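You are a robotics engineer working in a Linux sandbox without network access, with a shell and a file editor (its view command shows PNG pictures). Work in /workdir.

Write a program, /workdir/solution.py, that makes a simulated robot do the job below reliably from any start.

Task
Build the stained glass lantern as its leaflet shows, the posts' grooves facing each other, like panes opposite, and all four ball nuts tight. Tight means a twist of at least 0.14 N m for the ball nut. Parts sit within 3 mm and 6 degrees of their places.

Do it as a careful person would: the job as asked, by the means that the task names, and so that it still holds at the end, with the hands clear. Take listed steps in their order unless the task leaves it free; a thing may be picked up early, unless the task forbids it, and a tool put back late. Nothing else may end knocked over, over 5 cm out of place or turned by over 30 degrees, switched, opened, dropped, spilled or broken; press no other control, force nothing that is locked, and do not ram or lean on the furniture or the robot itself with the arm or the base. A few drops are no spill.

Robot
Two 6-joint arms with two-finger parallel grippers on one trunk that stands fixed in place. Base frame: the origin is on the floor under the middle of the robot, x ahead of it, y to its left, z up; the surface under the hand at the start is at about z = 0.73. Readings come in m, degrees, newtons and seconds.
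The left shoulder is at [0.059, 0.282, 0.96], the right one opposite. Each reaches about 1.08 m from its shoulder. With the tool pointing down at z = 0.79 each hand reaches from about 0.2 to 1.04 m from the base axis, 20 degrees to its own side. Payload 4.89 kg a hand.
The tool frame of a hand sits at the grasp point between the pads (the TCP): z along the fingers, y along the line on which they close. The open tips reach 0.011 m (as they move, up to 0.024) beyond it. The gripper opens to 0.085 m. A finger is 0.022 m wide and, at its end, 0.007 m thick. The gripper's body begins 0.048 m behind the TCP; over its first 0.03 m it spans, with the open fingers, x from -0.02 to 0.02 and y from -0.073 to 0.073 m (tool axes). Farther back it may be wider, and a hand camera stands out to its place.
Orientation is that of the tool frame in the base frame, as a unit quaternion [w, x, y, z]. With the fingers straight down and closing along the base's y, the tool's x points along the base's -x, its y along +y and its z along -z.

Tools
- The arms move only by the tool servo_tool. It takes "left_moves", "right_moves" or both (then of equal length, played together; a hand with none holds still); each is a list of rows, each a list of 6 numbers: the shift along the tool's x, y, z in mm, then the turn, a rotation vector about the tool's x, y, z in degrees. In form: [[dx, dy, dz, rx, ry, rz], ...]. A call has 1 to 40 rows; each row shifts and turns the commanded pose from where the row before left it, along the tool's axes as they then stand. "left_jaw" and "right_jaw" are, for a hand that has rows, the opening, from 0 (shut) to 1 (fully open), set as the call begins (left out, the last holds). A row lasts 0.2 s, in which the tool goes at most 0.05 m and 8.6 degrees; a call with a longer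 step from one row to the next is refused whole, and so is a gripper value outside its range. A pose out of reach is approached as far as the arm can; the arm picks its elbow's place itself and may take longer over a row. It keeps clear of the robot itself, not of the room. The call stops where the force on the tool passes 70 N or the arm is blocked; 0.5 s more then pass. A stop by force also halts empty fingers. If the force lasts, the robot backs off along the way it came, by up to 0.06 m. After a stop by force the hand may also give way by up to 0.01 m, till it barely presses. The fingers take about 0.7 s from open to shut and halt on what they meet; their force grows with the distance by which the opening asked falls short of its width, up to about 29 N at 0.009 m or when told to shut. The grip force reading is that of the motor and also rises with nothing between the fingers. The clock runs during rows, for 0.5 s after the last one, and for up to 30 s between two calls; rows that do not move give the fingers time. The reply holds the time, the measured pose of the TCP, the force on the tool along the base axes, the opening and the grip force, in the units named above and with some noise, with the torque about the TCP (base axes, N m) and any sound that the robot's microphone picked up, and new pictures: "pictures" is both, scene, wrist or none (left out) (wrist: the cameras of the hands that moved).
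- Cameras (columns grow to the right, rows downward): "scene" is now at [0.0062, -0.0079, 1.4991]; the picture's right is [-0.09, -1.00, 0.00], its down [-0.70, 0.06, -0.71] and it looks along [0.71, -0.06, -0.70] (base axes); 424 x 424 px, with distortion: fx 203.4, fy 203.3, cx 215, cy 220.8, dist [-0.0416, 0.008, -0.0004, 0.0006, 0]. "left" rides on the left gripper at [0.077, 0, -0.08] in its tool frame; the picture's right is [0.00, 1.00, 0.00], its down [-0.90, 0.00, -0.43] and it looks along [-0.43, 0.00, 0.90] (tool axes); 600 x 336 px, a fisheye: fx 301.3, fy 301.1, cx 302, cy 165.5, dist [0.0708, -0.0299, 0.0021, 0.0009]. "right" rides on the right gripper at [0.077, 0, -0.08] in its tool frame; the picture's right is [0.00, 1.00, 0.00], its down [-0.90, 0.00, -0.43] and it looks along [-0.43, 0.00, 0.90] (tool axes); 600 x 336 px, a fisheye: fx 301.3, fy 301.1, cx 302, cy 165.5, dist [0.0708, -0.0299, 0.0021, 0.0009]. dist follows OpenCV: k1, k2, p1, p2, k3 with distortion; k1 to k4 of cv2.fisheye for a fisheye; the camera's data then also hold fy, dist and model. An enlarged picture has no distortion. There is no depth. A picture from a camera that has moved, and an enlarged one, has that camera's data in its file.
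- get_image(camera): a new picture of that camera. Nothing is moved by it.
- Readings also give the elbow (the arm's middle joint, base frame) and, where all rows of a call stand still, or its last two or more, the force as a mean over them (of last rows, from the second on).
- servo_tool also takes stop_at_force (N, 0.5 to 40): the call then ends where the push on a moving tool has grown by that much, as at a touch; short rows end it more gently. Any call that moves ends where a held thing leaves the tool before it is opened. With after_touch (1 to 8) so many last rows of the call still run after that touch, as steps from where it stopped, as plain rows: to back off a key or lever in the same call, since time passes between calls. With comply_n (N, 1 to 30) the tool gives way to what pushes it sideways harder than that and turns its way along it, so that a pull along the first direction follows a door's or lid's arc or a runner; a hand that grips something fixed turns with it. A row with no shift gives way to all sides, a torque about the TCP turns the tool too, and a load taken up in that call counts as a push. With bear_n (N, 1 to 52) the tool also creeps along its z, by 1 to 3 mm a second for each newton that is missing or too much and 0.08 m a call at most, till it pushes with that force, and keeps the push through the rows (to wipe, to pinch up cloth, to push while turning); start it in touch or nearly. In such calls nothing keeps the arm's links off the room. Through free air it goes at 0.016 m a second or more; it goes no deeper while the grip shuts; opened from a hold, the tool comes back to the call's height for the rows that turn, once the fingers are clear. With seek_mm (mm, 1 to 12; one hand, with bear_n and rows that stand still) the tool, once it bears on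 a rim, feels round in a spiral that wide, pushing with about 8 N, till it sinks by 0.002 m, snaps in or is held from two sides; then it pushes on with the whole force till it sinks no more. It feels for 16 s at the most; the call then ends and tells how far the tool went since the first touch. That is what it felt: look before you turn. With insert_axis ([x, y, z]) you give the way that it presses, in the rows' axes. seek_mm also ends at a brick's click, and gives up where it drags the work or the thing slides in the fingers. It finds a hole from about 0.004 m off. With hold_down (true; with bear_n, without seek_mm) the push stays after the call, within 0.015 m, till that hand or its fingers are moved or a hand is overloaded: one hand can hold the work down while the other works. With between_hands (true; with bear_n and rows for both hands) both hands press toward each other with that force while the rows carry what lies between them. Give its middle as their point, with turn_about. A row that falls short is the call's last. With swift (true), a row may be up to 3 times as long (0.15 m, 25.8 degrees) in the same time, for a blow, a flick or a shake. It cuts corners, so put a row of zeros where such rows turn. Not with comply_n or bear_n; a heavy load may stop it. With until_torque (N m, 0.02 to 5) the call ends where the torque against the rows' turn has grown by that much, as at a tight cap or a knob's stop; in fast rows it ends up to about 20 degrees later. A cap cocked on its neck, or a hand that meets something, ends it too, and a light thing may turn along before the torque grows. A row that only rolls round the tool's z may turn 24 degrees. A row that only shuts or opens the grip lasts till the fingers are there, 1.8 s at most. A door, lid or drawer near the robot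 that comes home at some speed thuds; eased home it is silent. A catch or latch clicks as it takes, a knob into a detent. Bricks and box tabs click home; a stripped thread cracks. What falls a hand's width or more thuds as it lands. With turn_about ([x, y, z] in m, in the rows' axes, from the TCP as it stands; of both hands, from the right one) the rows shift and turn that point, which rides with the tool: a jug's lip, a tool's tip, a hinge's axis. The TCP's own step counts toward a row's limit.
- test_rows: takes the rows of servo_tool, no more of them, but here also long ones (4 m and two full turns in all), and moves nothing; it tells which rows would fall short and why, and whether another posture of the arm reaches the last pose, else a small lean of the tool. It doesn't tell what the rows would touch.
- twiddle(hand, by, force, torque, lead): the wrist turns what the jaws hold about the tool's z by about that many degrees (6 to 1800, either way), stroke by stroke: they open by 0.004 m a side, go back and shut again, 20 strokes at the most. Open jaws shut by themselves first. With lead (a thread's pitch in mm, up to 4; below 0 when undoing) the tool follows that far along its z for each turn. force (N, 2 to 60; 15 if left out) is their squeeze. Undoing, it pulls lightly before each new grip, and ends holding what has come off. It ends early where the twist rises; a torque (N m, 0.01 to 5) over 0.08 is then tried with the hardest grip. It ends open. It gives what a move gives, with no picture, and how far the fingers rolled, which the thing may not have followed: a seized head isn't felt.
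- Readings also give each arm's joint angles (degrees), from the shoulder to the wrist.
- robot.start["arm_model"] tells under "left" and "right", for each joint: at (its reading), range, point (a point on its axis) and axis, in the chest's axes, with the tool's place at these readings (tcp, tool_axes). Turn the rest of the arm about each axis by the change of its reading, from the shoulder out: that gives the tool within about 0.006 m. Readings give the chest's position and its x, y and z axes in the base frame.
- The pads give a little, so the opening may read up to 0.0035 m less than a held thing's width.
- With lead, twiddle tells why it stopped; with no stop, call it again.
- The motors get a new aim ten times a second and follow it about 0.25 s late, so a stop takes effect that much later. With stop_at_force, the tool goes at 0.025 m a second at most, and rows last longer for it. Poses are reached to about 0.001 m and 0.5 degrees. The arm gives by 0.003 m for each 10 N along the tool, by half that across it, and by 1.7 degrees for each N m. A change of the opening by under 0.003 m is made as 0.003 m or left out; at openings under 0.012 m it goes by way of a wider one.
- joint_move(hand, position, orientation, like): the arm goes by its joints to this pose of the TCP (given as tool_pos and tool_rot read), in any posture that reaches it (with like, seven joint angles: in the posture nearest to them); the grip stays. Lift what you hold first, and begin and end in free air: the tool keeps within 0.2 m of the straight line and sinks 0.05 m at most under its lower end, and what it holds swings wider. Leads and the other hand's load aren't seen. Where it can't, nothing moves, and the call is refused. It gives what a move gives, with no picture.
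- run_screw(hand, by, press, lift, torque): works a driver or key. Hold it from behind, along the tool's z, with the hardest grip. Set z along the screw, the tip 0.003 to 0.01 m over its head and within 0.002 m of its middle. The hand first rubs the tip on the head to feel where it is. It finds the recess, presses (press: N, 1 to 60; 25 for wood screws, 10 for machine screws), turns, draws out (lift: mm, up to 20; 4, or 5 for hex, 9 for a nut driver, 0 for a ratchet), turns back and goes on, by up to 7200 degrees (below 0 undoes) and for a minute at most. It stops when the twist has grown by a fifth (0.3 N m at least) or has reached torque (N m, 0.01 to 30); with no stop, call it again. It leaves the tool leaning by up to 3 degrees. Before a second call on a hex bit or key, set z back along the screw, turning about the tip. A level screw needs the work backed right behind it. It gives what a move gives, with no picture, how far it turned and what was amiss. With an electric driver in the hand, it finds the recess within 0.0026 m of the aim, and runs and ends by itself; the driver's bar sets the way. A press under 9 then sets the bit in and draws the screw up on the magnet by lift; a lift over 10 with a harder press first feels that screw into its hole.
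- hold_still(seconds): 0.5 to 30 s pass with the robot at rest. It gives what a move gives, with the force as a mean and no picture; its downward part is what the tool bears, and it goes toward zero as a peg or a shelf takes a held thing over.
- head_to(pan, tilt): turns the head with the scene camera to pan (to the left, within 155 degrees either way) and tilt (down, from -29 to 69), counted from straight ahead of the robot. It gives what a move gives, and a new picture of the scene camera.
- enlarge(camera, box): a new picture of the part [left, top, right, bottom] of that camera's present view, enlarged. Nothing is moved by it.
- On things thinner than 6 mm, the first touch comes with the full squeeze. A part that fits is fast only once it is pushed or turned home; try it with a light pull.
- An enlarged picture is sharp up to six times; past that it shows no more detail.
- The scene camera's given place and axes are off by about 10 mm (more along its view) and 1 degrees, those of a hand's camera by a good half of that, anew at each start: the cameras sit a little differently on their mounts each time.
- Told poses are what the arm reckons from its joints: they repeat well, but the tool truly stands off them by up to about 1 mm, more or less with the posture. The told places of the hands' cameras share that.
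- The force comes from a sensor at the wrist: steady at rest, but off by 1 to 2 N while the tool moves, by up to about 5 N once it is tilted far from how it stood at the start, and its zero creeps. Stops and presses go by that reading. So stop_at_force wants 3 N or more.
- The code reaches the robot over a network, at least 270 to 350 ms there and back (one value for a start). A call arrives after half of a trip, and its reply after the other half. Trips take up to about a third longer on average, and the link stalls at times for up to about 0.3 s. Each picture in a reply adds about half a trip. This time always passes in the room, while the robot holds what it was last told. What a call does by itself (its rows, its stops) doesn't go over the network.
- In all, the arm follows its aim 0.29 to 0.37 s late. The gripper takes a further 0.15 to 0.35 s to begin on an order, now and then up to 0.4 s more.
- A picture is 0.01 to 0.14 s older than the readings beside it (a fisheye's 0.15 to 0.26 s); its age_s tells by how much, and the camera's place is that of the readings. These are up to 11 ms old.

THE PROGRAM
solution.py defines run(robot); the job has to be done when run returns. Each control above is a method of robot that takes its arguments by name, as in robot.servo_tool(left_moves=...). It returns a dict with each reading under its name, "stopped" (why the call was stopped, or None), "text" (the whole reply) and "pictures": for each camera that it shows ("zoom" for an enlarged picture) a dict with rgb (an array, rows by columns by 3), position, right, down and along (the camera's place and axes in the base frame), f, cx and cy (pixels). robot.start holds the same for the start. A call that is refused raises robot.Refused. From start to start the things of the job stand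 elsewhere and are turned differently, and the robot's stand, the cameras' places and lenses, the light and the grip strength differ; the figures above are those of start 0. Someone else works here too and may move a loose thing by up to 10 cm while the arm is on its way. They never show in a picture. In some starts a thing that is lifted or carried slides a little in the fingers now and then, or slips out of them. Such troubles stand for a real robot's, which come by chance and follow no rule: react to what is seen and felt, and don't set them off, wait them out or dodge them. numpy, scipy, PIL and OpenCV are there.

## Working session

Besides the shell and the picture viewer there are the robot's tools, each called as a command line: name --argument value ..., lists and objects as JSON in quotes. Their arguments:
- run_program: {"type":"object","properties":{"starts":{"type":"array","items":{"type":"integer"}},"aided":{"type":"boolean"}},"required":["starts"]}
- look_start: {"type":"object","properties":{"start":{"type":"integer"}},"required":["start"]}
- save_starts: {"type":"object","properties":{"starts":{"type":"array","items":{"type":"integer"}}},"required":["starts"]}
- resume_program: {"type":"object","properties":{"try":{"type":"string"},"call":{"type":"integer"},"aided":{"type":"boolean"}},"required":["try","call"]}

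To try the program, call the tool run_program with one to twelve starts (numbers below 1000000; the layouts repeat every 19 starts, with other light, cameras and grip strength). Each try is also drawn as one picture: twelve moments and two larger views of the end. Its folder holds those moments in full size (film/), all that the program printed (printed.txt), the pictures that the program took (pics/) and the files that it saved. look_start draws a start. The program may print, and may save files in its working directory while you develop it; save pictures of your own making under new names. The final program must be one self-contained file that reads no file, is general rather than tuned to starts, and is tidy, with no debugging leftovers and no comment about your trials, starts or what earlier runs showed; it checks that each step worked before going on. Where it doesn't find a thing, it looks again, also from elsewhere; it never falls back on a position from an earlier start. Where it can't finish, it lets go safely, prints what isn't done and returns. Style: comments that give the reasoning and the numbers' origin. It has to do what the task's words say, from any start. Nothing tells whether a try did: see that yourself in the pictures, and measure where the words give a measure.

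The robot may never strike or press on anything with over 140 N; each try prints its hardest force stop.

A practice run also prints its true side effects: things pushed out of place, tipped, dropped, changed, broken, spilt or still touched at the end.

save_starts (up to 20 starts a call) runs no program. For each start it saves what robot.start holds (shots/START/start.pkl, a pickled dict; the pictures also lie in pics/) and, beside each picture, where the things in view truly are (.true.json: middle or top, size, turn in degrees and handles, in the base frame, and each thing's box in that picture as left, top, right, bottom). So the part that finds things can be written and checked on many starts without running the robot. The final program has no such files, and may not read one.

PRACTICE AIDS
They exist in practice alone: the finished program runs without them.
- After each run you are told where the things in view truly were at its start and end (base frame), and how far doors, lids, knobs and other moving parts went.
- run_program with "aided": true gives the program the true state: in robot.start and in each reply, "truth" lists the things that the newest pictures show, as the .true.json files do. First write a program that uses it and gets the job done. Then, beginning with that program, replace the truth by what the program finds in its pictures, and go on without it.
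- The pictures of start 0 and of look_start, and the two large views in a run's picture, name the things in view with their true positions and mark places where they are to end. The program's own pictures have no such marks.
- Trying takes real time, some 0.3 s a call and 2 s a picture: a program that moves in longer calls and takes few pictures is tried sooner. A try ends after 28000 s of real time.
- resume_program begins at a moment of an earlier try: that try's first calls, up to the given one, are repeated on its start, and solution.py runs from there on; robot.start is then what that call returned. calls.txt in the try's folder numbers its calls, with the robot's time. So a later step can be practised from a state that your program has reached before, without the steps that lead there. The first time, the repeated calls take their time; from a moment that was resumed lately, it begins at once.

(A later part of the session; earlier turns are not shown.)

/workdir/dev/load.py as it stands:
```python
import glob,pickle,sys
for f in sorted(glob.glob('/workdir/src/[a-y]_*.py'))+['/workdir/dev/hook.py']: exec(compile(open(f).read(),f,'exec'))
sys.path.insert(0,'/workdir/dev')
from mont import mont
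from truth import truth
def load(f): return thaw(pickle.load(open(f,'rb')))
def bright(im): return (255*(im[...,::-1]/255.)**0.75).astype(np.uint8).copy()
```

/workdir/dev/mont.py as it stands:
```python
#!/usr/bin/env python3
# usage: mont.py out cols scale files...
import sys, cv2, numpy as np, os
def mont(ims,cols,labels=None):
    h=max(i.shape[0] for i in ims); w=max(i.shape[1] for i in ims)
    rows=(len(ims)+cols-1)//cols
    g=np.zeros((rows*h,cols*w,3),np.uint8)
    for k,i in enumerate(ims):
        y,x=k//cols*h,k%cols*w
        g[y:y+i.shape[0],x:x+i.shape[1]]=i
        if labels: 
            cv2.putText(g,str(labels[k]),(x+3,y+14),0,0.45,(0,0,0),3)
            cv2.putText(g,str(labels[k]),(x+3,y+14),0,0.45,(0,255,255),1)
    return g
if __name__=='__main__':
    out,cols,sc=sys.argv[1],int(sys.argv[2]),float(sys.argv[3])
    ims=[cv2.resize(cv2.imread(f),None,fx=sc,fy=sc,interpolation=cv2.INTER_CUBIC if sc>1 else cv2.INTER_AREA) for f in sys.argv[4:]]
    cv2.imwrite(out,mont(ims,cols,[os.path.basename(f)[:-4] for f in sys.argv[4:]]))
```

run_program --starts '[51,63,65,67,68,69,70,71,72,73,74,75]'

```text
start 51: the program ran to its end; ended at 2589 s after 858 calls; force stops 0; side effects: none; picture: runs/022_start51/film.png
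truly, at the start (base frame, m): lantern base middle [0.433, -0.043, 0.805], turned 90.0 degrees; candle dish middle [0.292, -0.203, 0.736], turned 110.0 degrees; tea light middle [0.452, -0.444, 0.738], turned -119.0 degrees; grooved corner post middle [0.504, 0.241, 0.795], turned -171.0 degrees; grooved corner post middle [0.511, 0.198, 0.795], turned 99.0 degrees; grooved corner post middle [0.517, 0.154, 0.795], turned -81.0 degrees; grooved corner post middle [0.524, 0.111, 0.795], turned 99.0 degrees; tulip pane middle [0.633, 0.262, 0.794], turned -171.0 degrees; diamond pane middle [0.652, 0.132, 0.794], turned -171.0 degrees; tulip pane middle [0.639, 0.219, 0.794], turned -171.0 degrees; diamond pane middle [0.646, 0.175, 0.794], turned -171.0 degrees; top frame middle [0.633, -0.207, 0.756], turned 90.0 degrees; lantern roof middle [0.619, -0.022, 0.756], turned -179.0 degrees; ball nut middle [0.429, -0.338, 0.744], turned -159.0 degrees; ball nut middle [0.417, -0.203, 0.74], turned -114.0 degrees; ball nut middle [0.65, -0.383, 0.74], turned 166.0 degrees
truly, at the end (base frame, m): lantern base middle [0.432, -0.042, 0.805], turned 90.0 degrees; candle dish middle [0.432, -0.042, 0.758], turned 142.0 degrees; tea light middle [0.431, -0.042, 0.763], turned -125.0 degrees; grooved corner post middle [0.477, 0.003, 0.807], turned -179.0 degrees; grooved corner post middle [0.477, -0.087, 0.807], turned 90.0 degrees; grooved corner post middle [0.387, 0.004, 0.807], turned -90.0 degrees; grooved corner post middle [0.386, -0.087, 0.807], turned -2.0 degrees; tulip pane middle [0.432, 0.002, 0.806], turned 179.0 degrees; diamond pane middle [0.387, -0.041, 0.806], turned -90.0 degrees; tulip pane middle [0.431, -0.088, 0.806], turned 180.0 degrees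; diamond pane middle [0.477, -0.042, 0.806], turned -90.0 degrees; top frame middle [0.431, -0.043, 0.866], turned 90.0 degrees; lantern roof middle [0.431, -0.042, 0.89], turned -180.0 degrees; ball nut middle [0.477, -0.087, 0.882], turned -91.0 degrees; ball nut middle [0.387, -0.087, 0.882], turned 24.0 degrees; ball nut middle [0.387, 0.003, 0.882], turned 6.0 degrees
nut 4: the nut 4 is no longer where it was
The lantern is built, and all four nuts are tight.

start 63: the program ran to its end; ended at 2456 s after 873 calls; force stops 0; side effects: none; picture: runs/022_start63/film.png
truly, at the start (base frame, m): lantern base middle [0.627, -0.077, 0.805], turned 82.0 degrees; candle dish middle [0.554, -0.278, 0.746], turned 42.0 degrees; tea light middle [0.505, -0.03, 0.738], turned 34.0 degrees; grooved corner post middle [0.604, 0.247, 0.795], turned 162.0 degrees; grooved corner post middle [0.59, 0.206, 0.795], turned 72.0 degrees; grooved corner post middle [0.576, 0.164, 0.795], turned -108.0 degrees; grooved corner post middle [0.562, 0.122, 0.795], turned 72.0 degrees; tulip pane middle [0.728, 0.208, 0.794], turned 162.0 degrees; diamond pane middle [0.686, 0.083, 0.794], turned 162.0 degrees; tulip pane middle [0.714, 0.166, 0.794], turned 162.0 degrees; diamond pane middle [0.7, 0.124, 0.794], turned 162.0 degrees; top frame middle [0.723, -0.289, 0.756], turned 100.0 degrees; lantern roof middle [0.68, -0.456, 0.764], turned -118.0 degrees; ball nut middle [0.802, -0.413, 0.75], turned -123.0 degrees; ball nut middle [0.738, -0.157, 0.74], turned 104.0 degrees; ball nut middle [0.466, -0.364, 0.74], turned -143.0 degrees
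truly, at the end (base frame, m): lantern base middle [0.626, -0.076, 0.805], turned 82.0 degrees; candle dish middle [0.627, -0.077, 0.758], turned 91.0 degrees; tea light middle [0.626, -0.076, 0.763], turned 40.0 degrees; grooved corner post middle [0.677, -0.039, 0.807], turned 172.0 degrees; grooved corner post middle [0.665, -0.127, 0.807], turned 82.0 degrees; grooved corner post middle [0.588, -0.026, 0.807], turned -98.0 degrees; grooved corner post middle [0.576, -0.114, 0.807], turned -9.0 degrees; tulip pane middle [0.633, -0.032, 0.806], turned -8.0 degrees; diamond pane middle [0.583, -0.071, 0.806], turned 82.0 degrees; tulip pane middle [0.62, -0.121, 0.806], turned 172.0 degrees; diamond pane middle [0.671, -0.083, 0.806], turned 82.0 degrees; top frame middle [0.627, -0.076, 0.866], turned 82.0 degrees; lantern roof middle [0.626, -0.076, 0.89], turned -98.0 degrees; ball nut middle [0.575, -0.115, 0.882], turned -115.0 degrees; ball nut middle [0.588, -0.025, 0.882], turned -133.0 degrees; ball nut middle [0.677, -0.038, 0.882], turned 29.0 degrees
pane 1: dropped for a test
The lantern is built, and all four nuts are tight.

start 65: the program ran to its end; ended at 2599 s after 920 calls; force stops 0; side effects: none; picture: runs/022_start65/film.png
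truly, at the start (base frame, m): lantern base middle [0.833, -0.019, 0.805], turned 82.0 degrees; candle dish middle [0.68, -0.08, 0.736], turned 140.0 degrees; tea light middle [0.866, -0.343, 0.748], turned -62.0 degrees; grooved corner post middle [0.692, 0.268, 0.795], turned -175.0 degrees; grooved corner post middle [0.695, 0.224, 0.795], turned 95.0 degrees; grooved corner post middle [0.699, 0.18, 0.795], turned -85.0 degrees; grooved corner post middle [0.702, 0.136, 0.795], turned 95.0 degrees; tulip pane middle [0.821, 0.28, 0.794], turned -175.0 degrees; diamond pane middle [0.832, 0.148, 0.794], turned -175.0 degrees; tulip pane middle [0.825, 0.236, 0.794], turned -175.0 degrees; diamond pane middle [0.828, 0.192, 0.794], turned -175.0 degrees; top frame middle [0.851, -0.207, 0.756], turned 92.0 degrees; lantern roof middle [0.519, -0.313, 0.756], turned 41.0 degrees; ball nut middle [0.752, -0.189, 0.75], turned -172.0 degrees; ball nut middle [0.69, 0.016, 0.74], turned -155.0 degrees; ball nut middle [0.571, -0.073, 0.74], turned -102.0 degrees
truly, at the end (base frame, m): lantern base middle [0.771, 0.012, 0.805], turned 104.0 degrees; candle dish middle [0.771, 0.011, 0.758], turned 178.0 degrees; tea light middle [0.772, 0.012, 0.763], turned -65.0 degrees; grooved corner post middle [0.805, 0.066, 0.807], turned -162.0 degrees; grooved corner post middle [0.739, -0.043, 0.807], turned 14.0 degrees; grooved corner post middle [0.717, 0.045, 0.807], turned -76.0 degrees; grooved corner post middle [0.826, -0.021, 0.807], turned 103.0 degrees; tulip pane middle [0.762, 0.055, 0.806], turned -167.0 degrees; diamond pane middle [0.728, 0.001, 0.806], turned 104.0 degrees; tulip pane middle [0.782, -0.031, 0.806], turned -166.0 degrees; diamond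 pane middle [0.816, 0.022, 0.806], turned -77.0 degrees; top frame middle [0.772, 0.012, 0.866], turned 104.0 degrees; lantern roof middle [0.773, 0.012, 0.89], turned 104.0 degrees; ball nut middle [0.805, 0.066, 0.882], turned 23.0 degrees; ball nut middle [0.738, -0.043, 0.882], turned -92.0 degrees; ball nut middle [0.717, 0.045, 0.882], turned 30.0 degrees
post 3: dropped for a test
pane 4: the pane 4 sticks on its way down
The lantern is built, and all four nuts are tight.

start 67: the program ran to its end; ended at 1440 s after 706 calls; force stops 0; side effects: none; picture: runs/022_start67/film.png
truly, at the start (base frame, m): lantern base middle [0.704, -0.019, 0.805], turned 91.0 degrees; candle dish middle [0.706, -0.263, 0.746], turned -79.0 degrees; tea light middle [0.563, -0.003, 0.738], turned -172.0 degrees; grooved corner post middle [0.614, 0.273, 0.795], turned 175.0 degrees; grooved corner post middle [0.61, 0.229, 0.795], turned 85.0 degrees; grooved corner post middle [0.606, 0.186, 0.795], turned -95.0 degrees; grooved corner post middle [0.602, 0.142, 0.795], turned 85.0 degrees; tulip pane middle [0.744, 0.264, 0.794], turned 175.0 degrees; diamond pane middle [0.732, 0.132, 0.794], turned 175.0 degrees; tulip pane middle [0.74, 0.22, 0.794], turned 175.0 degrees; diamond pane middle [0.736, 0.176, 0.794], turned 175.0 degrees; top frame middle [0.834, -0.179, 0.756], turned 91.0 degrees; lantern roof middle [0.663, -0.393, 0.756], turned -6.0 degrees; ball nut middle [0.603, -0.278, 0.74], turned 178.0 degrees; ball nut middle [0.896, -0.293, 0.75], turned -72.0 degrees; ball nut middle [0.568, -0.116, 0.74], turned -178.0 degrees
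truly, at the end (base frame, m): lantern base middle [0.704, -0.019, 0.805], turned 91.0 degrees; candle dish middle [0.704, -0.019, 0.758], turned -42.0 degrees; tea light middle [0.705, -0.02, 0.763], turned -170.0 degrees; grooved corner post middle [0.749, 0.027, 0.807], turned -179.0 degrees; grooved corner post middle [0.751, -0.063, 0.807], turned 91.0 degrees; grooved corner post middle [0.658, 0.025, 0.807], turned -87.0 degrees; grooved corner post middle [0.661, -0.065, 0.807], turned 3.0 degrees; tulip pane middle [0.741, 0.24, 0.8], turned 175.0 degrees; diamond pane middle [0.706, -0.063, 0.806], turned -179.0 degrees; tulip pane middle [0.739, 0.216, 0.794], turned 175.0 degrees; diamond pane middle [0.704, 0.026, 0.806], turned -179.0 degrees; top frame middle [0.834, -0.179, 0.756], turned 91.0 degrees; lantern roof middle [0.663, -0.393, 0.756], turned -6.0 degrees; ball nut middle [0.603, -0.278, 0.74], turned 178.0 degrees; ball nut middle [0.9, -0.291, 0.75], turned 23.0 degrees; ball nut middle [0.429, -0.063, 0.742], turned 54.0 degrees
nut 3: it slipped out of the fingers
dish: it slipped out of the fingers
dish: the dish was not found
pane 1: the pane 1 sticks on its way down
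pane 1: the left hand has no place to look from
pane 2: the fingers met something at the pane 2
pane 2: the fingers met something at the pane 2
pane 1: the left hand has no place to look from
pane 1: the left hand has no place to look from
pane 2: the fingers met something at the pane 2
pane 2: the fingers met something at the pane 2
pane 1: the left hand was stopped on its way: stopped in row 21 (left hand): the arm was blocked (arm near the other arm); the commanded pose is now the measured one
pane 1: the left hand has no place to look from
pane 2: the fingers met something at the pane 2
pane 2: the fingers met something at the pane 2
pane 1: the left hand was stopped on its way: stopped in row 21 (left hand): the arm was blocked (arm near the other arm); the commanded pose is now the measured one
Stopped: the pane 1 could not be built in.
Not built in: pane 1, pane 2, frame, nut 1, nut 2, nut 3, nut 4, roof.

start 68: the program ran to its end; ended at 2271 s after 779 calls; force stops 0; side effects: none; picture: runs/022_start68/film.png
truly, at the start (base frame, m): lantern base middle [0.786, -0.004, 0.805], turned -91.0 degrees; candle dish middle [0.654, -0.196, 0.746], turned -143.0 degrees; tea light middle [0.546, -0.154, 0.738], turned 151.0 degrees; grooved corner post middle [0.661, 0.261, 0.795], turned 175.0 degrees; grooved corner post middle [0.657, 0.217, 0.795], turned 85.0 degrees; grooved corner post middle [0.653, 0.173, 0.795], turned -95.0 degrees; grooved corner post middle [0.65, 0.129, 0.795], turned 85.0 degrees; tulip pane middle [0.79, 0.251, 0.794], turned 175.0 degrees; diamond pane middle [0.779, 0.12, 0.794], turned 175.0 degrees; tulip pane middle [0.787, 0.208, 0.794], turned 175.0 degrees; diamond pane middle [0.783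, 0.164, 0.794], turned 175.0 degrees; top frame middle [0.837, -0.194, 0.756], turned 89.0 degrees; lantern roof middle [0.592, -0.019, 0.756], turned -61.0 degrees; ball nut middle [0.82, -0.369, 0.74], turned 28.0 degrees; ball nut middle [0.885, -0.358, 0.742], turned -104.0 degrees; ball nut middle [0.614, -0.306, 0.74], turned 153.0 degrees
truly, at the end (base frame, m): lantern base middle [0.766, 0.004, 0.805], turned -90.0 degrees; candle dish middle [0.766, 0.004, 0.758], turned -141.0 degrees; tea light middle [0.766, 0.004, 0.763], turned 157.0 degrees; grooved corner post middle [0.81, 0.049, 0.807], turned 178.0 degrees; grooved corner post middle [0.721, -0.041, 0.807], turned 0.0 degrees; grooved corner post middle [0.72, 0.049, 0.807], turned -89.0 degrees; grooved corner post middle [0.811, -0.041, 0.807], turned 91.0 degrees; tulip pane middle [0.765, 0.049, 0.806], turned -179.0 degrees; diamond pane middle [0.721, 0.003, 0.806], turned 90.0 degrees; tulip pane middle [0.767, -0.041, 0.806], turned -179.0 degrees; diamond pane middle [0.81, 0.004, 0.806], turned 91.0 degrees; top frame middle [0.766, 0.004, 0.866], turned 90.0 degrees; lantern roof middle [0.766, 0.004, 0.89], turned -90.0 degrees; ball nut middle [0.72, 0.049, 0.882], turned -111.0 degrees; ball nut middle [0.811, -0.041, 0.882], turned -103.0 degrees; ball nut middle [0.721, -0.041, 0.882], turned 23.0 degrees
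light: dropped for a test
The lantern is built, and all four nuts are tight.

start 69: the program ran to its end; ended at 555 s after 305 calls; force stops 0; side effects: none; picture: runs/022_start69/film.png
truly, at the start (base frame, m): lantern base middle [0.558, -0.157, 0.805], turned -93.0 degrees; candle dish middle [0.527, -0.346, 0.746], turned -13.0 degrees; tea light middle [0.453, -0.526, 0.738], turned -64.0 degrees; grooved corner post middle [0.452, 0.191, 0.795], turned 174.0 degrees; grooved corner post middle [0.447, 0.147, 0.795], turned 84.0 degrees; grooved corner post middle [0.443, 0.103, 0.795], turned -96.0 degrees; grooved corner post middle [0.438, 0.059, 0.795], turned 84.0 degrees; tulip pane middle [0.581, 0.179, 0.794], turned 174.0 degrees; diamond pane middle [0.568, 0.048, 0.794], turned 174.0 degrees; tulip pane middle [0.577, 0.135, 0.794], turned 174.0 degrees; diamond pane middle [0.572, 0.091, 0.794], turned 174.0 degrees; top frame middle [0.633, -0.307, 0.756], turned 90.0 degrees; lantern roof middle [0.366, -0.087, 0.756], turned 35.0 degrees; ball nut middle [0.693, -0.478, 0.74], turned -72.0 degrees; ball nut middle [0.403, -0.405, 0.74], turned 179.0 degrees; ball nut middle [0.397, -0.203, 0.74], turned 78.0 degrees
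truly, at the end (base frame, m): lantern base middle [0.558, -0.157, 0.805], turned -93.0 degrees; candle dish middle [0.552, -0.194, 0.76], turned -4.0 degrees; tea light middle [0.453, -0.526, 0.738], turned -64.0 degrees; grooved corner post middle [0.452, 0.191, 0.795], turned 174.0 degrees; grooved corner post middle [0.447, 0.147, 0.795], turned 84.0 degrees; grooved corner post middle [0.443, 0.103, 0.795], turned -96.0 degrees; grooved corner post middle [0.438, 0.059, 0.795], turned 84.0 degrees; tulip pane middle [0.581, 0.179, 0.794], turned 174.0 degrees; diamond pane middle [0.568, 0.048, 0.794], turned 174.0 degrees; tulip pane middle [0.577, 0.135, 0.794], turned 174.0 degrees; diamond pane middle [0.572, 0.091, 0.794], turned 174.0 degrees; top frame middle [0.633, -0.307, 0.756], turned 90.0 degrees; lantern roof middle [0.366, -0.087, 0.756], turned 35.0 degrees; ball nut middle [0.693, -0.478, 0.74], turned -72.0 degrees; ball nut middle [0.403, -0.405, 0.74], turned 179.0 degrees; ball nut middle [0.318, -0.218, 0.74], turned -40.0 degrees
nut 4: the nut 4 is no longer where it was
dish: dropped for a test
dish: it slipped out of the fingers
dish: the dish was not found
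dish: the dish was not found
dish: the dish was not found
dish: the dish was not found
dish: the dish was not found
Stopped: the dish could not be built in.
Not built in: dish, light, post 1, post 2, post 3, post 4, pane 1, pane 2, pane 3, pane 4, frame, nut 1, nut 2, nut 3, nut 4, roof.

start 70: the program ran to its end; ended at 2451 s after 799 calls; force stops 0; side effects: none; picture: runs/022_start70/film.png
truly, at the start (base frame, m): lantern base middle [0.433, -0.043, 0.805], turned 90.0 degrees; candle dish middle [0.292, -0.203, 0.736], turned 110.0 degrees; tea light middle [0.452, -0.444, 0.738], turned -119.0 degrees; grooved corner post middle [0.504, 0.241, 0.795], turned -171.0 degrees; grooved corner post middle [0.511, 0.198, 0.795], turned 99.0 degrees; grooved corner post middle [0.517, 0.154, 0.795], turned -81.0 degrees; grooved corner post middle [0.524, 0.111, 0.795], turned 99.0 degrees; tulip pane middle [0.633, 0.262, 0.794], turned -171.0 degrees; diamond pane middle [0.652, 0.132, 0.794], turned -171.0 degrees; tulip pane middle [0.639, 0.219, 0.794], turned -171.0 degrees; diamond pane middle [0.646, 0.175, 0.794], turned -171.0 degrees; top frame middle [0.633, -0.207, 0.756], turned 90.0 degrees; lantern roof middle [0.619, -0.022, 0.756], turned -179.0 degrees; ball nut middle [0.429, -0.338, 0.744], turned -159.0 degrees; ball nut middle [0.417, -0.203, 0.74], turned -114.0 degrees; ball nut middle [0.65, -0.383, 0.74], turned 166.0 degrees
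truly, at the end (base frame, m): lantern base middle [0.432, -0.042, 0.805], turned 89.0 degrees; candle dish middle [0.432, -0.042, 0.758], turned 126.0 degrees; grooved corner post middle [0.477, 0.003, 0.807], turned 180.0 degrees; grooved corner post middle [0.477, -0.088, 0.807], turned 90.0 degrees; grooved corner post middle [0.387, 0.003, 0.807], turned -91.0 degrees; grooved corner post middle [0.386, -0.087, 0.807], turned 0.0 degrees; tulip pane middle [0.432, 0.003, 0.806], turned 180.0 degrees; diamond pane middle [0.386, -0.041, 0.806], turned -91.0 degrees; tulip pane middle [0.43, -0.088, 0.806], turned 180.0 degrees; diamond pane middle [0.477, -0.042, 0.806], turned -91.0 degrees; top frame middle [0.431, -0.042, 0.866], turned 89.0 degrees; lantern roof middle [0.431, -0.042, 0.89], turned 179.0 degrees; ball nut middle [0.477, 0.002, 0.882], turned -85.0 degrees; ball nut middle [0.386, -0.087, 0.882], turned 8.0 degrees; ball nut middle [0.387, 0.003, 0.882], turned -2.0 degrees; ball nut middle [0.476, -0.088, 0.882], turned 49.0 degrees
nut 2: the nut 2 is no longer where it was
frame: dropped for a test
The lantern is built, and all four nuts are tight.

start 71: the program ran to its end; ended at 2391 s after 848 calls; force stops 0; side effects: none; picture: runs/022_start71/film.png
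truly, at the start (base frame, m): lantern base middle [0.623, -0.115, 0.805], turned -86.0 degrees; candle dish middle [0.466, -0.172, 0.736], turned -80.0 degrees; tea light middle [0.409, -0.388, 0.738], turned 152.0 degrees; grooved corner post middle [0.441, 0.143, 0.795], turned 180.0 degrees; grooved corner post middle [0.441, 0.099, 0.795], turned 90.0 degrees; grooved corner post middle [0.441, 0.055, 0.795], turned -90.0 degrees; grooved corner post middle [0.441, 0.011, 0.795], turned 90.0 degrees; tulip pane middle [0.571, 0.144, 0.794], turned 180.0 degrees; diamond pane middle [0.571, 0.012, 0.794], turned 180.0 degrees; tulip pane middle [0.571, 0.1, 0.794], turned 180.0 degrees; diamond pane middle [0.571, 0.056, 0.794], turned 180.0 degrees; top frame middle [0.692, -0.313, 0.756], turned 89.0 degrees; lantern roof middle [0.382, -0.286, 0.756], turned -176.0 degrees; ball nut middle [0.578, -0.489, 0.74], turned 39.0 degrees; ball nut middle [0.752, -0.17, 0.74], turned 67.0 degrees; ball nut middle [0.468, -0.43, 0.74], turned -74.0 degrees
truly, at the end (base frame, m): lantern base middle [0.622, -0.115, 0.805], turned -85.0 degrees; candle dish middle [0.622, -0.115, 0.758], turned -93.0 degrees; tea light middle [0.622, -0.115, 0.763], turned 158.0 degrees; grooved corner post middle [0.663, -0.066, 0.807], turned -175.0 degrees; grooved corner post middle [0.671, -0.156, 0.807], turned 95.0 degrees; grooved corner post middle [0.573, -0.073, 0.807], turned -85.0 degrees; grooved corner post middle [0.581, -0.163, 0.807], turned 5.0 degrees; tulip pane middle [0.618, -0.07, 0.806], turned -175.0 degrees; diamond pane middle [0.666, -0.112, 0.806], turned 95.0 degrees; tulip pane middle [0.625, -0.159, 0.806], turned -175.0 degrees; diamond pane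 middle [0.577, -0.118, 0.806], turned 95.0 degrees; top frame middle [0.622, -0.115, 0.866], turned 95.0 degrees; lantern roof middle [0.621, -0.116, 0.89], turned -85.0 degrees; ball nut middle [0.671, -0.156, 0.882], turned -144.0 degrees; ball nut middle [0.663, -0.066, 0.882], turned -118.0 degrees; ball nut middle [0.581, -0.163, 0.882], turned -162.0 degrees
nut 1: the nut 1 is no longer where it was
roof: dropped for a test
The lantern is built, and all four nuts are tight.

start 72: the program ran to its end; ended at 2637 s after 1319 calls; force stops 0; side effects: none; picture: runs/022_start72/film.png
truly, at the start (base frame, m): lantern base middle [0.754, -0.019, 0.805], turned -97.0 degrees; candle dish middle [0.881, -0.075, 0.736], turned -94.0 degrees; tea light middle [0.597, -0.348, 0.744], turned -50.0 degrees; grooved corner post middle [0.668, 0.237, 0.795], turned -155.0 degrees; grooved corner post middle [0.686, 0.197, 0.795], turned 115.0 degrees; grooved corner post middle [0.705, 0.157, 0.795], turned -65.0 degrees; grooved corner post middle [0.723, 0.117, 0.795], turned 115.0 degrees; tulip pane middle [0.785, 0.293, 0.794], turned -155.0 degrees; diamond pane middle [0.84, 0.173, 0.794], turned -155.0 degrees; tulip pane middle [0.804, 0.253, 0.794], turned -155.0 degrees; diamond pane middle [0.822, 0.213, 0.794], turned -155.0 degrees; top frame middle [0.814, -0.25, 0.756], turned 88.0 degrees; lantern roof middle [0.6, -0.001, 0.756], turned -96.0 degrees; ball nut middle [0.638, -0.157, 0.742], turned 96.0 degrees; ball nut middle [0.653, -0.294, 0.75], turned -27.0 degrees; ball nut middle [0.735, -0.152, 0.74], turned 57.0 degrees
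truly, at the end (base frame, m): lantern base middle [0.754, -0.019, 0.805], turned -97.0 degrees; candle dish middle [0.754, -0.019, 0.758], turned -59.0 degrees; tea light middle [0.754, -0.019, 0.763], turned -54.0 degrees; grooved corner post middle [0.804, 0.02, 0.807], turned 172.0 degrees; grooved corner post middle [0.704, -0.058, 0.807], turned -12.0 degrees; grooved corner post middle [0.715, 0.031, 0.807], turned -94.0 degrees; grooved corner post middle [0.793, -0.07, 0.807], turned 86.0 degrees; tulip pane middle [0.76, 0.026, 0.806], turned 173.0 degrees; diamond pane middle [0.711, -0.014, 0.806], turned 83.0 degrees; tulip pane middle [0.748, -0.065, 0.806], turned 173.0 degrees; diamond pane middle [0.765, -0.02, 0.873], turned -87.0 degrees; top frame middle [0.814, -0.25, 0.756], turned 88.0 degrees; lantern roof middle [0.6, -0.001, 0.756], turned -96.0 degrees; ball nut middle [0.454, -0.087, 0.742], turned 110.0 degrees; ball nut middle [0.653, -0.294, 0.75], turned -27.0 degrees; ball nut middle [0.431, 0.078, 0.742], turned 58.0 degrees
pane 3: dropped for a test
pane 3: the left hand has no place to look from
pane 4: the pane 4 does not go in
pane 4: the pane 4 does not go in
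pane 3: the pane 3 was not recognised
pane 3: the left hand has no place to look from
pane 4: the pane 4 does not go in
pane 4: the fingers are empty
pane 3: the left hand has no place to look from
pane 3: the left hand has no place to look from
pane 4: the pane 4 is no longer where it was
pane 3: the left hand has no place to look from
Stopped: the pane 3 could not be built in.
Not built in: pane 3, frame, nut 1, nut 2, nut 3, nut 4, roof.

start 73: the program ran to its end; ended at 2430 s after 895 calls; force stops 0; side effects: none; picture: runs/022_start73/film.png
truly, at the start (base frame, m): lantern base middle [0.516, -0.033, 0.805], turned 165.0 degrees; candle dish middle [0.683, -0.417, 0.736], turned 141.0 degrees; tea light middle [0.575, -0.285, 0.748], turned -42.0 degrees; grooved corner post middle [0.602, 0.309, 0.795], turned 159.0 degrees; grooved corner post middle [0.586, 0.268, 0.795], turned 69.0 degrees; grooved corner post middle [0.57, 0.227, 0.795], turned -111.0 degrees; grooved corner post middle [0.554, 0.186, 0.795], turned 69.0 degrees; tulip pane middle [0.724, 0.263, 0.794], turned 159.0 degrees; diamond pane middle [0.676, 0.14, 0.794], turned 159.0 degrees; tulip pane middle [0.708, 0.222, 0.794], turned 159.0 degrees; diamond pane middle [0.692, 0.181, 0.794], turned 159.0 degrees; top frame middle [0.733, -0.207, 0.756], turned 90.0 degrees; lantern roof middle [0.533, -0.411, 0.756], turned 163.0 degrees; ball nut middle [0.698, -0.101, 0.74], turned -77.0 degrees; ball nut middle [0.763, -0.095, 0.74], turned -49.0 degrees; ball nut middle [0.471, -0.206, 0.74], turned -142.0 degrees
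truly, at the end (base frame, m): lantern base middle [0.514, -0.034, 0.805], turned 164.0 degrees; candle dish middle [0.514, -0.035, 0.758], turned 156.0 degrees; tea light middle [0.513, -0.034, 0.763], turned -40.0 degrees; grooved corner post middle [0.57, -0.003, 0.807], turned 164.0 degrees; grooved corner post middle [0.545, -0.09, 0.807], turned 75.0 degrees; grooved corner post middle [0.483, 0.022, 0.807], turned -108.0 degrees; grooved corner post middle [0.458, -0.065, 0.807], turned -16.0 degrees; tulip pane middle [0.558, -0.046, 0.806], turned 74.0 degrees; diamond pane middle [0.5, -0.078, 0.806], turned -16.0 degrees; tulip pane middle [0.47, -0.021, 0.806], turned 74.0 degrees; diamond pane middle [0.527, 0.009, 0.806], turned -16.0 degrees; top frame middle [0.514, -0.034, 0.866], turned 74.0 degrees; lantern roof middle [0.513, -0.034, 0.89], turned -106.0 degrees; ball nut middle [0.569, -0.003, 0.882], turned -106.0 degrees; ball nut middle [0.545, -0.09, 0.882], turned -96.0 degrees; ball nut middle [0.483, 0.022, 0.882], turned 33.0 degrees
nut 4: dropped for a test
nut 4: the nut 4 was not found
The lantern is built, and all four nuts are tight.

start 74: the program ran to its end; ended at 2489 s after 829 calls; force stops 0; side effects: none; picture: runs/022_start74/film.png
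truly, at the start (base frame, m): lantern base middle [0.548, -0.023, 0.805], turned 8.0 degrees; candle dish middle [0.378, 0.035, 0.736], turned -101.0 degrees; tea light middle [0.424, -0.172, 0.744], turned -59.0 degrees; grooved corner post middle [0.439, 0.243, 0.795], turned -158.0 degrees; grooved corner post middle [0.455, 0.202, 0.795], turned 112.0 degrees; grooved corner post middle [0.472, 0.161, 0.795], turned -68.0 degrees; grooved corner post middle [0.489, 0.121, 0.795], turned 112.0 degrees; tulip pane middle [0.558, 0.294, 0.794], turned -158.0 degrees; diamond pane middle [0.608, 0.172, 0.794], turned -158.0 degrees; tulip pane middle [0.575, 0.253, 0.794], turned -158.0 degrees; diamond pane middle [0.592, 0.212, 0.794], turned -158.0 degrees; top frame middle [0.633, -0.207, 0.756], turned 90.0 degrees; lantern roof middle [0.686, -0.076, 0.756], turned 58.0 degrees; ball nut middle [0.448, -0.397, 0.74], turned -175.0 degrees; ball nut middle [0.653, -0.379, 0.74], turned -55.0 degrees; ball nut middle [0.403, -0.241, 0.74], turned -145.0 degrees
truly, at the end (base frame, m): lantern base middle [0.547, -0.023, 0.805], turned 8.0 degrees; candle dish middle [0.547, -0.023, 0.758], turned -134.0 degrees; grooved corner post middle [0.585, 0.028, 0.807], turned -172.0 degrees; grooved corner post middle [0.598, -0.061, 0.807], turned 99.0 degrees; grooved corner post middle [0.496, 0.015, 0.807], turned -80.0 degrees; grooved corner post middle [0.509, -0.073, 0.807], turned 6.0 degrees; tulip pane middle [0.54, 0.021, 0.806], turned -172.0 degrees; diamond pane middle [0.503, -0.029, 0.806], turned -83.0 degrees; tulip pane middle [0.554, -0.067, 0.806], turned -172.0 degrees; diamond pane middle [0.591, -0.016, 0.806], turned -82.0 degrees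; top frame middle [0.547, -0.023, 0.866], turned 98.0 degrees; lantern roof middle [0.546, -0.023, 0.89], turned 98.0 degrees; ball nut middle [0.585, 0.028, 0.882], turned 28.0 degrees; ball nut middle [0.509, -0.074, 0.882], turned 80.0 degrees; ball nut middle [0.496, 0.015, 0.882], turned 10.0 degrees; ball nut middle [0.598, -0.061, 0.882], turned -66.0 degrees
post 4: dropped for a test
nut 1: the fingers met something at the nut 1
nut 3: the nut 3 is no longer where it was
The lantern is built, and all four nuts are tight.

start 75: the program ran to its end; ended at 1369 s after 676 calls; force stops 0; side effects: none; picture: runs/022_start75/film.png
truly, at the start (base frame, m): lantern base middle [0.596, -0.04, 0.805], turned -80.0 degrees; candle dish middle [0.28, -0.19, 0.736], turned -123.0 degrees; tea light middle [0.54, -0.236, 0.748], turned -61.0 degrees; grooved corner post middle [0.481, 0.278, 0.795], turned 175.0 degrees; grooved corner post middle [0.477, 0.234, 0.795], turned 85.0 degrees; grooved corner post middle [0.473, 0.191, 0.795], turned -95.0 degrees; grooved corner post middle [0.469, 0.147, 0.795], turned 85.0 degrees; tulip pane middle [0.611, 0.268, 0.794], turned 175.0 degrees; diamond pane middle [0.599, 0.137, 0.794], turned 175.0 degrees; tulip pane middle [0.607, 0.224, 0.794], turned 175.0 degrees; diamond pane middle [0.603, 0.181, 0.794], turned 175.0 degrees; top frame middle [0.659, -0.252, 0.756], turned 90.0 degrees; lantern roof middle [0.344, -0.023, 0.756], turned 155.0 degrees; ball nut middle [0.38, -0.157, 0.74], turned -128.0 degrees; ball nut middle [0.455, -0.038, 0.74], turned -86.0 degrees; ball nut middle [0.467, -0.253, 0.75], turned -173.0 degrees
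truly, at the end (base frame, m): lantern base middle [0.596, -0.04, 0.805], turned -80.0 degrees; tea light middle [0.596, -0.04, 0.763], turned -65.0 degrees; grooved corner post middle [0.633, 0.012, 0.807], turned -170.0 degrees; grooved corner post middle [0.648, -0.077, 0.807], turned 101.0 degrees; grooved corner post middle [0.544, -0.003, 0.807], turned -81.0 degrees; grooved corner post middle [0.559, -0.093, 0.807], turned 11.0 degrees; tulip pane middle [0.588, 0.004, 0.806], turned -170.0 degrees; diamond pane middle [0.713, 0.052, 0.769], turned 65.0 degrees; tulip pane middle [0.603, -0.086, 0.806], turned -170.0 degrees; diamond pane middle [0.551, -0.047, 0.806], turned 99.0 degrees; top frame middle [0.659, -0.252, 0.756], turned 90.0 degrees; lantern roof middle [0.344, -0.023, 0.756], turned 155.0 degrees; ball nut middle [0.38, -0.157, 0.74], turned -128.0 degrees; ball nut middle [0.26, 0.061, 0.742], turned 100.0 degrees; ball nut middle [0.468, -0.258, 0.75], turned -83.0 degrees; ball nut middle [0.584, -0.44, 0.74], turned 67.0 degrees
pane 4: dropped for a test
pane 4: the pane 4 was not found
pane 4: the pane 4 was not found
pane 4: the pane 4 was not found
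pane 4: the pane 4 was not found
pane 4: the pane 4 was not found
pane 4: the pane 4 was not found
Stopped: the pane 4 could not be built in.
Not built in: pane 4, frame, nut 1, nut 2, nut 3, nut 4, roof.
```

```bash
cd /workdir; sed -n '/##### pane 1/,$p' runs/022_start67/log.txt | cut -c1-150 | sed -n 5,45p
```

```text
measure pane 4 [733.06 136.69 739.48] yaw -4.78 tilt 1.58 q 0.84 moved [ 0.66  5.35 -0.81] 0.3s
measure pane 1 [742.67 264.46 741.1 ] yaw -4.99 tilt 0.56 q 0.84 moved [-0.24  2.9   0.78] 0.3s
 follow pane 1 q 0.88 [ 0.49 -1.45 -0.04] [-0.68  0.11  0.42]
 short -0.6 (3.6, 0, 4) False
 close_on #487 pane 1 tool [744.5 264.9 844.2] yaw 175.30 tilt 178.66 held [ 0.23  0.   -0.6 ] F [-0.5 -1.5  0. ] T [-250.  -30.  -30.] open 4.3 
 held pane 1 q 0.46 [ 0.02 -0.41  9.94] [ 0.31 -0.11 -0.08] open 4.3
 held pane 1 q 0.59 [0.03 0.38 9.94] [-0.1  -0.11 -0.3 ] open 4.3
 lantern q 0.86 [-0.17  0.72 -0.63] [ 0.09 -0.06 -0.01]
 held pane 1 q 0.45 [ 0.47 -0.69 -0.4 ] [0.33 0.15 0.31] open 4.3
 lantern q 0.87 [0.09 0.03 0.23] [ 0.01 -0.    0.01]
 aim #497 [  0.31   0.78 116.72] [ 0.22 -0.3  -0.06] F [-0.2  0.3 -1. ] T [-50. -20.  30.] open 4.3 
 sink #508 to 104.0 [  0.76  -0.27 104.12] [-0.23 -0.18  0.4 ] F [ 0.   0.2 -0.8] T [-50.  10.  30.] open 4.3 
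 sink #513 to 5.0 [ 0.62 -1.15  4.82] [-0.23 -0.18 -0.06] F [-0.2  0.4 -0.7] T [-50. -30.  30.] open 4.3 
 sink #514 to -4.0 [ 0.39 -1.15  3.02] [-0.23 -0.06 -0.06] F [0.2 0.3 0.3] T [-70.  80.  10.] open 4.3 STOP
 sink #514 to 5.0 [ 0.39 -1.15  3.02] [-0.23 -0.06 -0.06] F [0.2 0.3 0.3] T [-70.  80.  10.] open 4.3 
 sink #515 to -4.0 [ 0.17 -1.15  3.02] [-0.23  0.05 -0.06] F [0.1 0.2 0.8] T [-50.  90.  20.] open 4.3 STOP
 sink #515 to 5.0 [ 0.17 -1.15  3.02] [-0.23  0.05 -0.06] F [0.1 0.2 0.8] T [-50.  90.  20.] open 4.3 
 sink #516 to -4.0 [ 0.17 -1.15  3.02] [-0.23  0.05 -0.06] F [-0.1  0.4  0.6] T [-70.  70.  20.] open 4.3 STOP
 sink #516 to 5.0 [ 0.17 -1.15  3.02] [-0.23  0.05 -0.06] F [-0.1  0.4  0.6] T [-70.  70.  20.] open 4.3 
 sink #517 to -4.0 [ 0.26 -1.25  3.02] [-0.23  0.05 -0.06] F [-0.2  0.4  0.7] T [-80.  70.  20.] open 4.3 STOP
 sink #517 to 5.0 [ 0.26 -1.25  3.02] [-0.23  0.05 -0.06] F [-0.2  0.4  0.7] T [-80.  70.  20.] open 4.3 
 sink #518 to -4.0 [ 0.26 -1.25  3.02] [-0.23  0.05 -0.06] F [0.  0.5 0.6] T [-90.  80.  20.] open 4.3 STOP
TROUBLE pane 1 the pane 1 sticks on its way down [ 703.7   24.3 1008.1] yaw -178.17 tilt 179.84
##### pane 1
 lower #523 [742.21 265.68 759.71] yaw -5.05 tilt 0.46 tool [744.29 264.77 853.78] yaw 175.02 tilt 179.56
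measure pane 1 [742.35 262.21 741.44] yaw -4.87 tilt 5.18 q 0.35 moved [-0.33 -2.25  0.34] 0.5s
measure pane 1 [741.96 259.15 740.85] yaw -4.88 tilt 2.40 q 0.41 moved [-0.71 -5.31 -0.25] 0.4s
 spot pane 1 False
 spot pane 1 [705.15 236.7  738.  ] yaw 90.00 tilt 90.00
measure pane 1 [688.48 234.85 752.41] yaw 99.97 tilt 57.09 q 0.33 moved [-16.66  -1.85  14.41] 0.8s
 spot pane 1 False
 spot pane 1 False
 spot pane 1 [ 152.09 -450.88  738.  ] yaw 106.00 tilt 90.00
TROUBLE pane 1 the left hand has no place to look from [ 238.8 -265.4  897.7] yaw 23.75 tilt 157.92
##### pane 2
measure pane 2 [739.11 214.69 739.57] yaw -4.90 tilt 1.47 q 0.82 moved [ 0.17 -6.01 -0.26] 0.3s
 follow pane 2 q 0.82 [ 0.33  1.02 -0.04] [0.59 0.04 0.1 ]
 short 6.2 (3.6, 0, 4) True
!! close_on the fingers met something at the pane 2
TROUBLE pane 2 the fingers met something at the pane 2 [740.5 217.9 888.3] yaw 174.95 tilt 179.08
##### pane 2
```

```bash
cd /workdir; grep -B14 "TROUBLE pane 4 the pane 4 sticks" runs/022_start65/log.txt | cut -c1-120 | sed -n '1,9p;14p'; sed -n '/EXPERIMENT/,$p' runs/022_start69/log.txt | cut -c1-140 | head -16; grep -A12 "TROUBLE dish it slipped" runs/022_start67/log.txt | cut -c1-120; python3 dev/mont.py /tmp/m.png 4 0.45 $(ls runs/022_start67/ov/*h_pane1* | head -2) $(ls runs/022_start75/ov/*spot* | head -4 | sed -n '1p;3p') $(ls runs/022_start69/ov/*_dish* | tail -2) $(ls runs/022_start69/ov/*spot* | tail -40| sed -n '1p;3p')
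```

```text
 held pane 4 q 0.20 [ 5.57 -0.14  9.69] [-0.05  0.14  0.06] open 4.3
 held pane 4 q 0.13 [ 2.76  0.47 10.65] [-0.3  -0.97  0.48] open 4.3
 lantern q 0.82 [ 0.68 -0.13  0.98] [-0.07  0.11  0.12]
 held pane 4 q 0.12 [5.71 0.18 3.48] [-0.19 -1.21  0.21] open 4.3
 held pane 4 q 0.22 [ 4.29 -0.02  5.53] [-0.09 -1.34  0.21] open 4.3
 held pane 4 q 0.14 [4.27 0.14 1.52] [-0.19 -2.32  0.15] open 4.3
 lantern q 0.82 [-0.47  0.06 -0.46] [-0.12  0.03 -0.02]
 aim #518 [ -0.12  -0.66 117.84] [-0.21 -0.38  0.24] F [ 0.6 -0.1 -0.7] T [-40. 170. -10.] open 4.3 
 sink #527 to 104.0 [ -0.    -0.05 104.24] [-0.09  0.01  0.15] F [ 1.4 -2.5  1.1] T [-320.  -60.  -20.] open 4.3 
 sink #537 to 5.0 [-0.5  -0.32 18.24] [-0.02 -0.08 -0.01] F [ 0.6 -0.5  1.8] T [-30.  10. -10.] open 4.3 STOP
EXPERIMENT drop [ 547.69 -218.72  887.44] yaw -2.86 tilt 0.19
TROUBLE dish dropped for a test [ 548.1 -219.3  913.6] yaw 177.14 tilt 179.77
##### dish
 spot dish False
 spot dish False
 spot dish False
 spot dish [ 550.   -238.    736.35] yaw 0.00 tilt 0.00
measure dish [ 547.32 -219.41  753.34] yaw 2.69 tilt 0.17 q 0.92 moved [-2.68 18.59 16.99] 0.5s
 follow dish q 0.91 [-0.06  0.3  -0.08] [-0.18 -0.06  0.39]
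 short 0.6 (46.2, 0, 4) False
 close_on #103 dish tool [ 547.4 -219.4  779.7] yaw 138.06 tilt 179.77 held [0.3  0.   0.74] F [ 0.  -0.1  0.2] T [ 10. -10.   0.] open 45.5
 held dish q 0.65 [-0.53  0.07  0.29] [-0.05 -0.1  -0.13] open 45.5
TROUBLE dish it slipped out of the fingers [ 556.4 -168.3  902.3] yaw 169.45 tilt 179.64
##### dish
 spot dish False
 spot dish False
TROUBLE dish it slipped out of the fingers [705.7 -20.5 921.7] yaw -178.51 tilt 179.51
##### dish
 spot dish False
 spot dish False
 spot dish False
 spot dish False
 spot dish False
TROUBLE dish the dish was not found [ 394.5  154.8 1056.3] yaw -179.64 tilt 161.94
##### dish
measure dish [705.3  -21.01 754.8 ] yaw 1.94 tilt 7.05 q 0.71 moved [  -0.5    -0.73 -140.78] 0.3s
 follow dish q 0.41 [-0.08  2.11 -0.02] [ 0.34  0.18 -0.65]
 short 0.5 (46.2, 0, 4) False
 close_on #138 dish tool [703.9 -15.6 781. ] yaw 91.10 tilt 173.18 held [-0.44  0.    0.75] F [-0.3 -0.1 -0.1] T [-10.  
```

View /tmp/m.png

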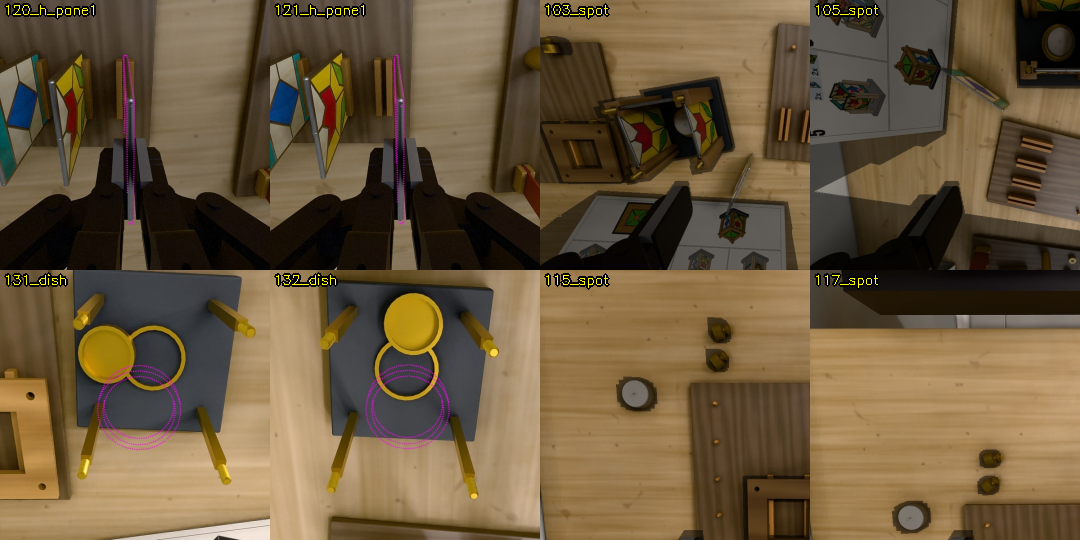

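```bash
cd /workdir; sed -n '/^class Overview/,/^def room_limits/p' src/f_survey.py; cat dev/p20.py
```

```text
class Overview:
    """Pictures of the table, laid out flat as maps. Rows run along x and columns along y."""

    def __init__(self, pictures, middle=(680, -150), reach=610, step=2.0):
        self.pictures, self.tints, self.step = pictures, [against_table(p) for p in pictures], step
        self.xs, self.ys = (np.arange(m - reach, m + reach, step) for m in middle[:2])
        self.grid = np.stack(np.meshgrid(self.xs, self.ys, indexing='ij'), -1)
        self.free = [1 - cv2.resize(silhouette(p, apply(inv(p.hand.mount), p.own.vertices), p.own.faces), p.rgb.shape[1::-1])
                     for p in pictures]

    def hide(self, boxes, margin=3.0):
        """Takes no more notice of what these boxes cover in the pictures."""
        for T, half in boxes:
            corners = apply(T, (half + margin) * [(x, y, z) for x, y in CORNERS for z in (-1, 1)])
            for picture, free in zip(self.pictures, self.free):
                uv = np.clip(picture.project(corners), -3e4, 3e4)
                cv2.fillConvexPoly(free, cv2.convexHull(uv.astype(np.int32)), 0)

    def layer(self, material, height):
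        """Map of a material at a height over the table, each spot from the picture that looks
        straightest down on it; and where any picture shows it."""
        points = np.dstack([self.grid, np.full(self.grid.shape[:2], TABLE + height)]).reshape(-1, 3)
        out, nearest = np.zeros(self.grid.shape[:2], np.float32), np.full(self.grid.shape[:2], np.inf)
        for picture, tint, free in zip(self.pictures, self.tints, self.free):
            u, v = picture.project(points).T.reshape(2, *out.shape).astype(np.float32)
            away = np.linalg.norm(self.grid - at(picture.camera)[:2], axis=2)
            use = (cv2.remap(free, u, v, cv2.INTER_NEAREST) > 0) & (away < nearest)
            share = cv2.blur(MATERIALS[material](*cv2.split(tint)), (3, 3))
            out[use], nearest[use] = cv2.remap(share, u, v, cv2.INTER_LINEAR)[use], away[use]
        return out, np.isfinite(nearest)

    def spots(self, material, heights, pattern, size, yaws, least=0.45):
        """(score, x, y, yaw) of the places where a pattern fits best. pattern(x, y) gives where the
        material has to be and where it must not be; the score is the difference of the two shares."""
        image = np.mean([self.layer(material, h)[0] for h in heights], axis=0)
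        span = np.arange(-(size // self.step), size // self.step + 1) * self.step
        local = np.stack(np.meshgrid(span, span, indexing='ij'), -1)
        scores = []
        for yaw in yaws:
            inside, outside = pattern(*np.moveaxis(local @ rot(Z * yaw)[:2, :2], -1, 0))
            kernel = (inside / inside.sum() - outside / outside.sum()).astype(np.float32)
            scores.append(cv2.filter2D(image, -1, kernel, borderType=cv2.BORDER_CONSTANT))
        best, found = cv2.GaussianBlur(np.max(scores, axis=0), (0, 0), 0.7), []
        while best.max() > least:
            i, j = np.unravel_index(best.argmax(), best.shape)
            found.append((float(best[i, j]), *self.grid[i, j], yaws[np.argmax([s[i, j] for s in scores])]))
            best[np.linalg.norm(self.grid - self.grid[i, j], axis=2) < 0.8 * size] = 0
        return found


def discs(inner, gap, outer):
    return lambda x, y: (np.hypot(x, y) < inner, (np.hypot(x, y) > gap) & (np.hypot(x, y) < outer))


def squares(hole, half, rim, longer=0.0):
    def pattern(x, y):
        m = np.maximum(np.abs(x) - longer, np.abs(y))
        return (m > hole + 2) & (m < half - 2), (m < hole - 2) | ((m > half + 3) & (m < half + rim))
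    return pattern


def post_row(x, y):
    away = np.hypot(x, np.abs(np.abs(y) - PITCH) - PITCH / 2)
    return away < 9, (away > 16) & (away < 28)


def post_square(x, y):
    m = np.maximum(np.abs(x), np.abs(y))
    return np.maximum(np.abs(np.abs(x) - ROD_AT), np.abs(np.abs(y) - ROD_AT)) < 9, (m > 60) & (m < 72)


# For each kind of part: material, heights, pattern, the pattern's radius, the turns to try.
LOOKS = {
    'base': ('navy', [16], squares(-9, 66, 20), 120, range(0, 90, 5)),
    'framed base': ('beech', [NUT_Z], squares(31, 59, 14), 102, range(0, 90, 5)),
    'posted base': ('beech', [FRAME_Z], post_square, 102, range(0, 90, 5)),
    'frame': ('beech', [29], squares(31, 59, 14), 102, range(0, 90, 5)),
    'tray': ('board', [BOARD], squares(-99, 104.5, 45, 30.5), 234, range(0, 180, 3)),
    'roof': ('green', [22], squares(-9, 32, 14), 64, range(0, 90, 8)),
    'light': ('white', [18], discs(16, 27, 36), 36, [0]),
    'dish': ('brass', [12], discs(21, 28, 36), 36, [0]),
    'nut': ('brass', [13], discs(9, 17, 24), 24, [0]),
    'rack': ('beech', [20, 45, 70, 95, 116], post_row, 96, range(-90, 90, 3)),
    'standing post': ('beech', [20, 45, 70, 95, 116], discs(9, 17, 26), 26, [0]),
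    'post': ('beech', [18], squares(-99, 10, 14, 45), 74, range(0, 180, 4)),
    'pane': ('glass', [8], squares(-99, 38.5, 14, 15.5), 86, range(0, 180, 4)),
}


def room_limits(overview):
exec(open('/workdir/dev/load.py').read())
from multiprocessing import Pool
num=lambda f:int(f.split('/')[-1].split('_')[0])
def one(f):
    part,pic=load(f)
    if part.width!=PANE_T: return None
    H,q=measure_edge_on(part,pic); D=H@inv(part.taken); foot=at(H)-at(part.taken)
    return f,tuple(np.round(at(part.taken),3)),q,foot[0],foot[2],rotvec(D)[1]
if __name__=='__main__':
    with Pool(8) as pool: R=[r for r in pool.map(one,sorted(glob.glob('runs/01[89]_*/data/*_h_pane*')+glob.glob('runs/020_*/data/*_h_pane*'),key=lambda f:(f.split('/')[1],num(f)))) if r]
    import itertools
    G=[list(g) for k,g in itertools.groupby(R,key=lambda r:(r[0].split('/')[1],r[1]))]
    print(len(R),len(G),'q pct',np.percentile([r[2] for r in R],[2,5,10,25,50]))
    for g in G:
        if any(r[2]<0.3 or np.hypot(r[3],r[4])>3 for r in g): print(g[0][0][5:],' | '.join('q%.2f %.1f %.1f %.1f'%r[2:] for r in g[:5]))
```

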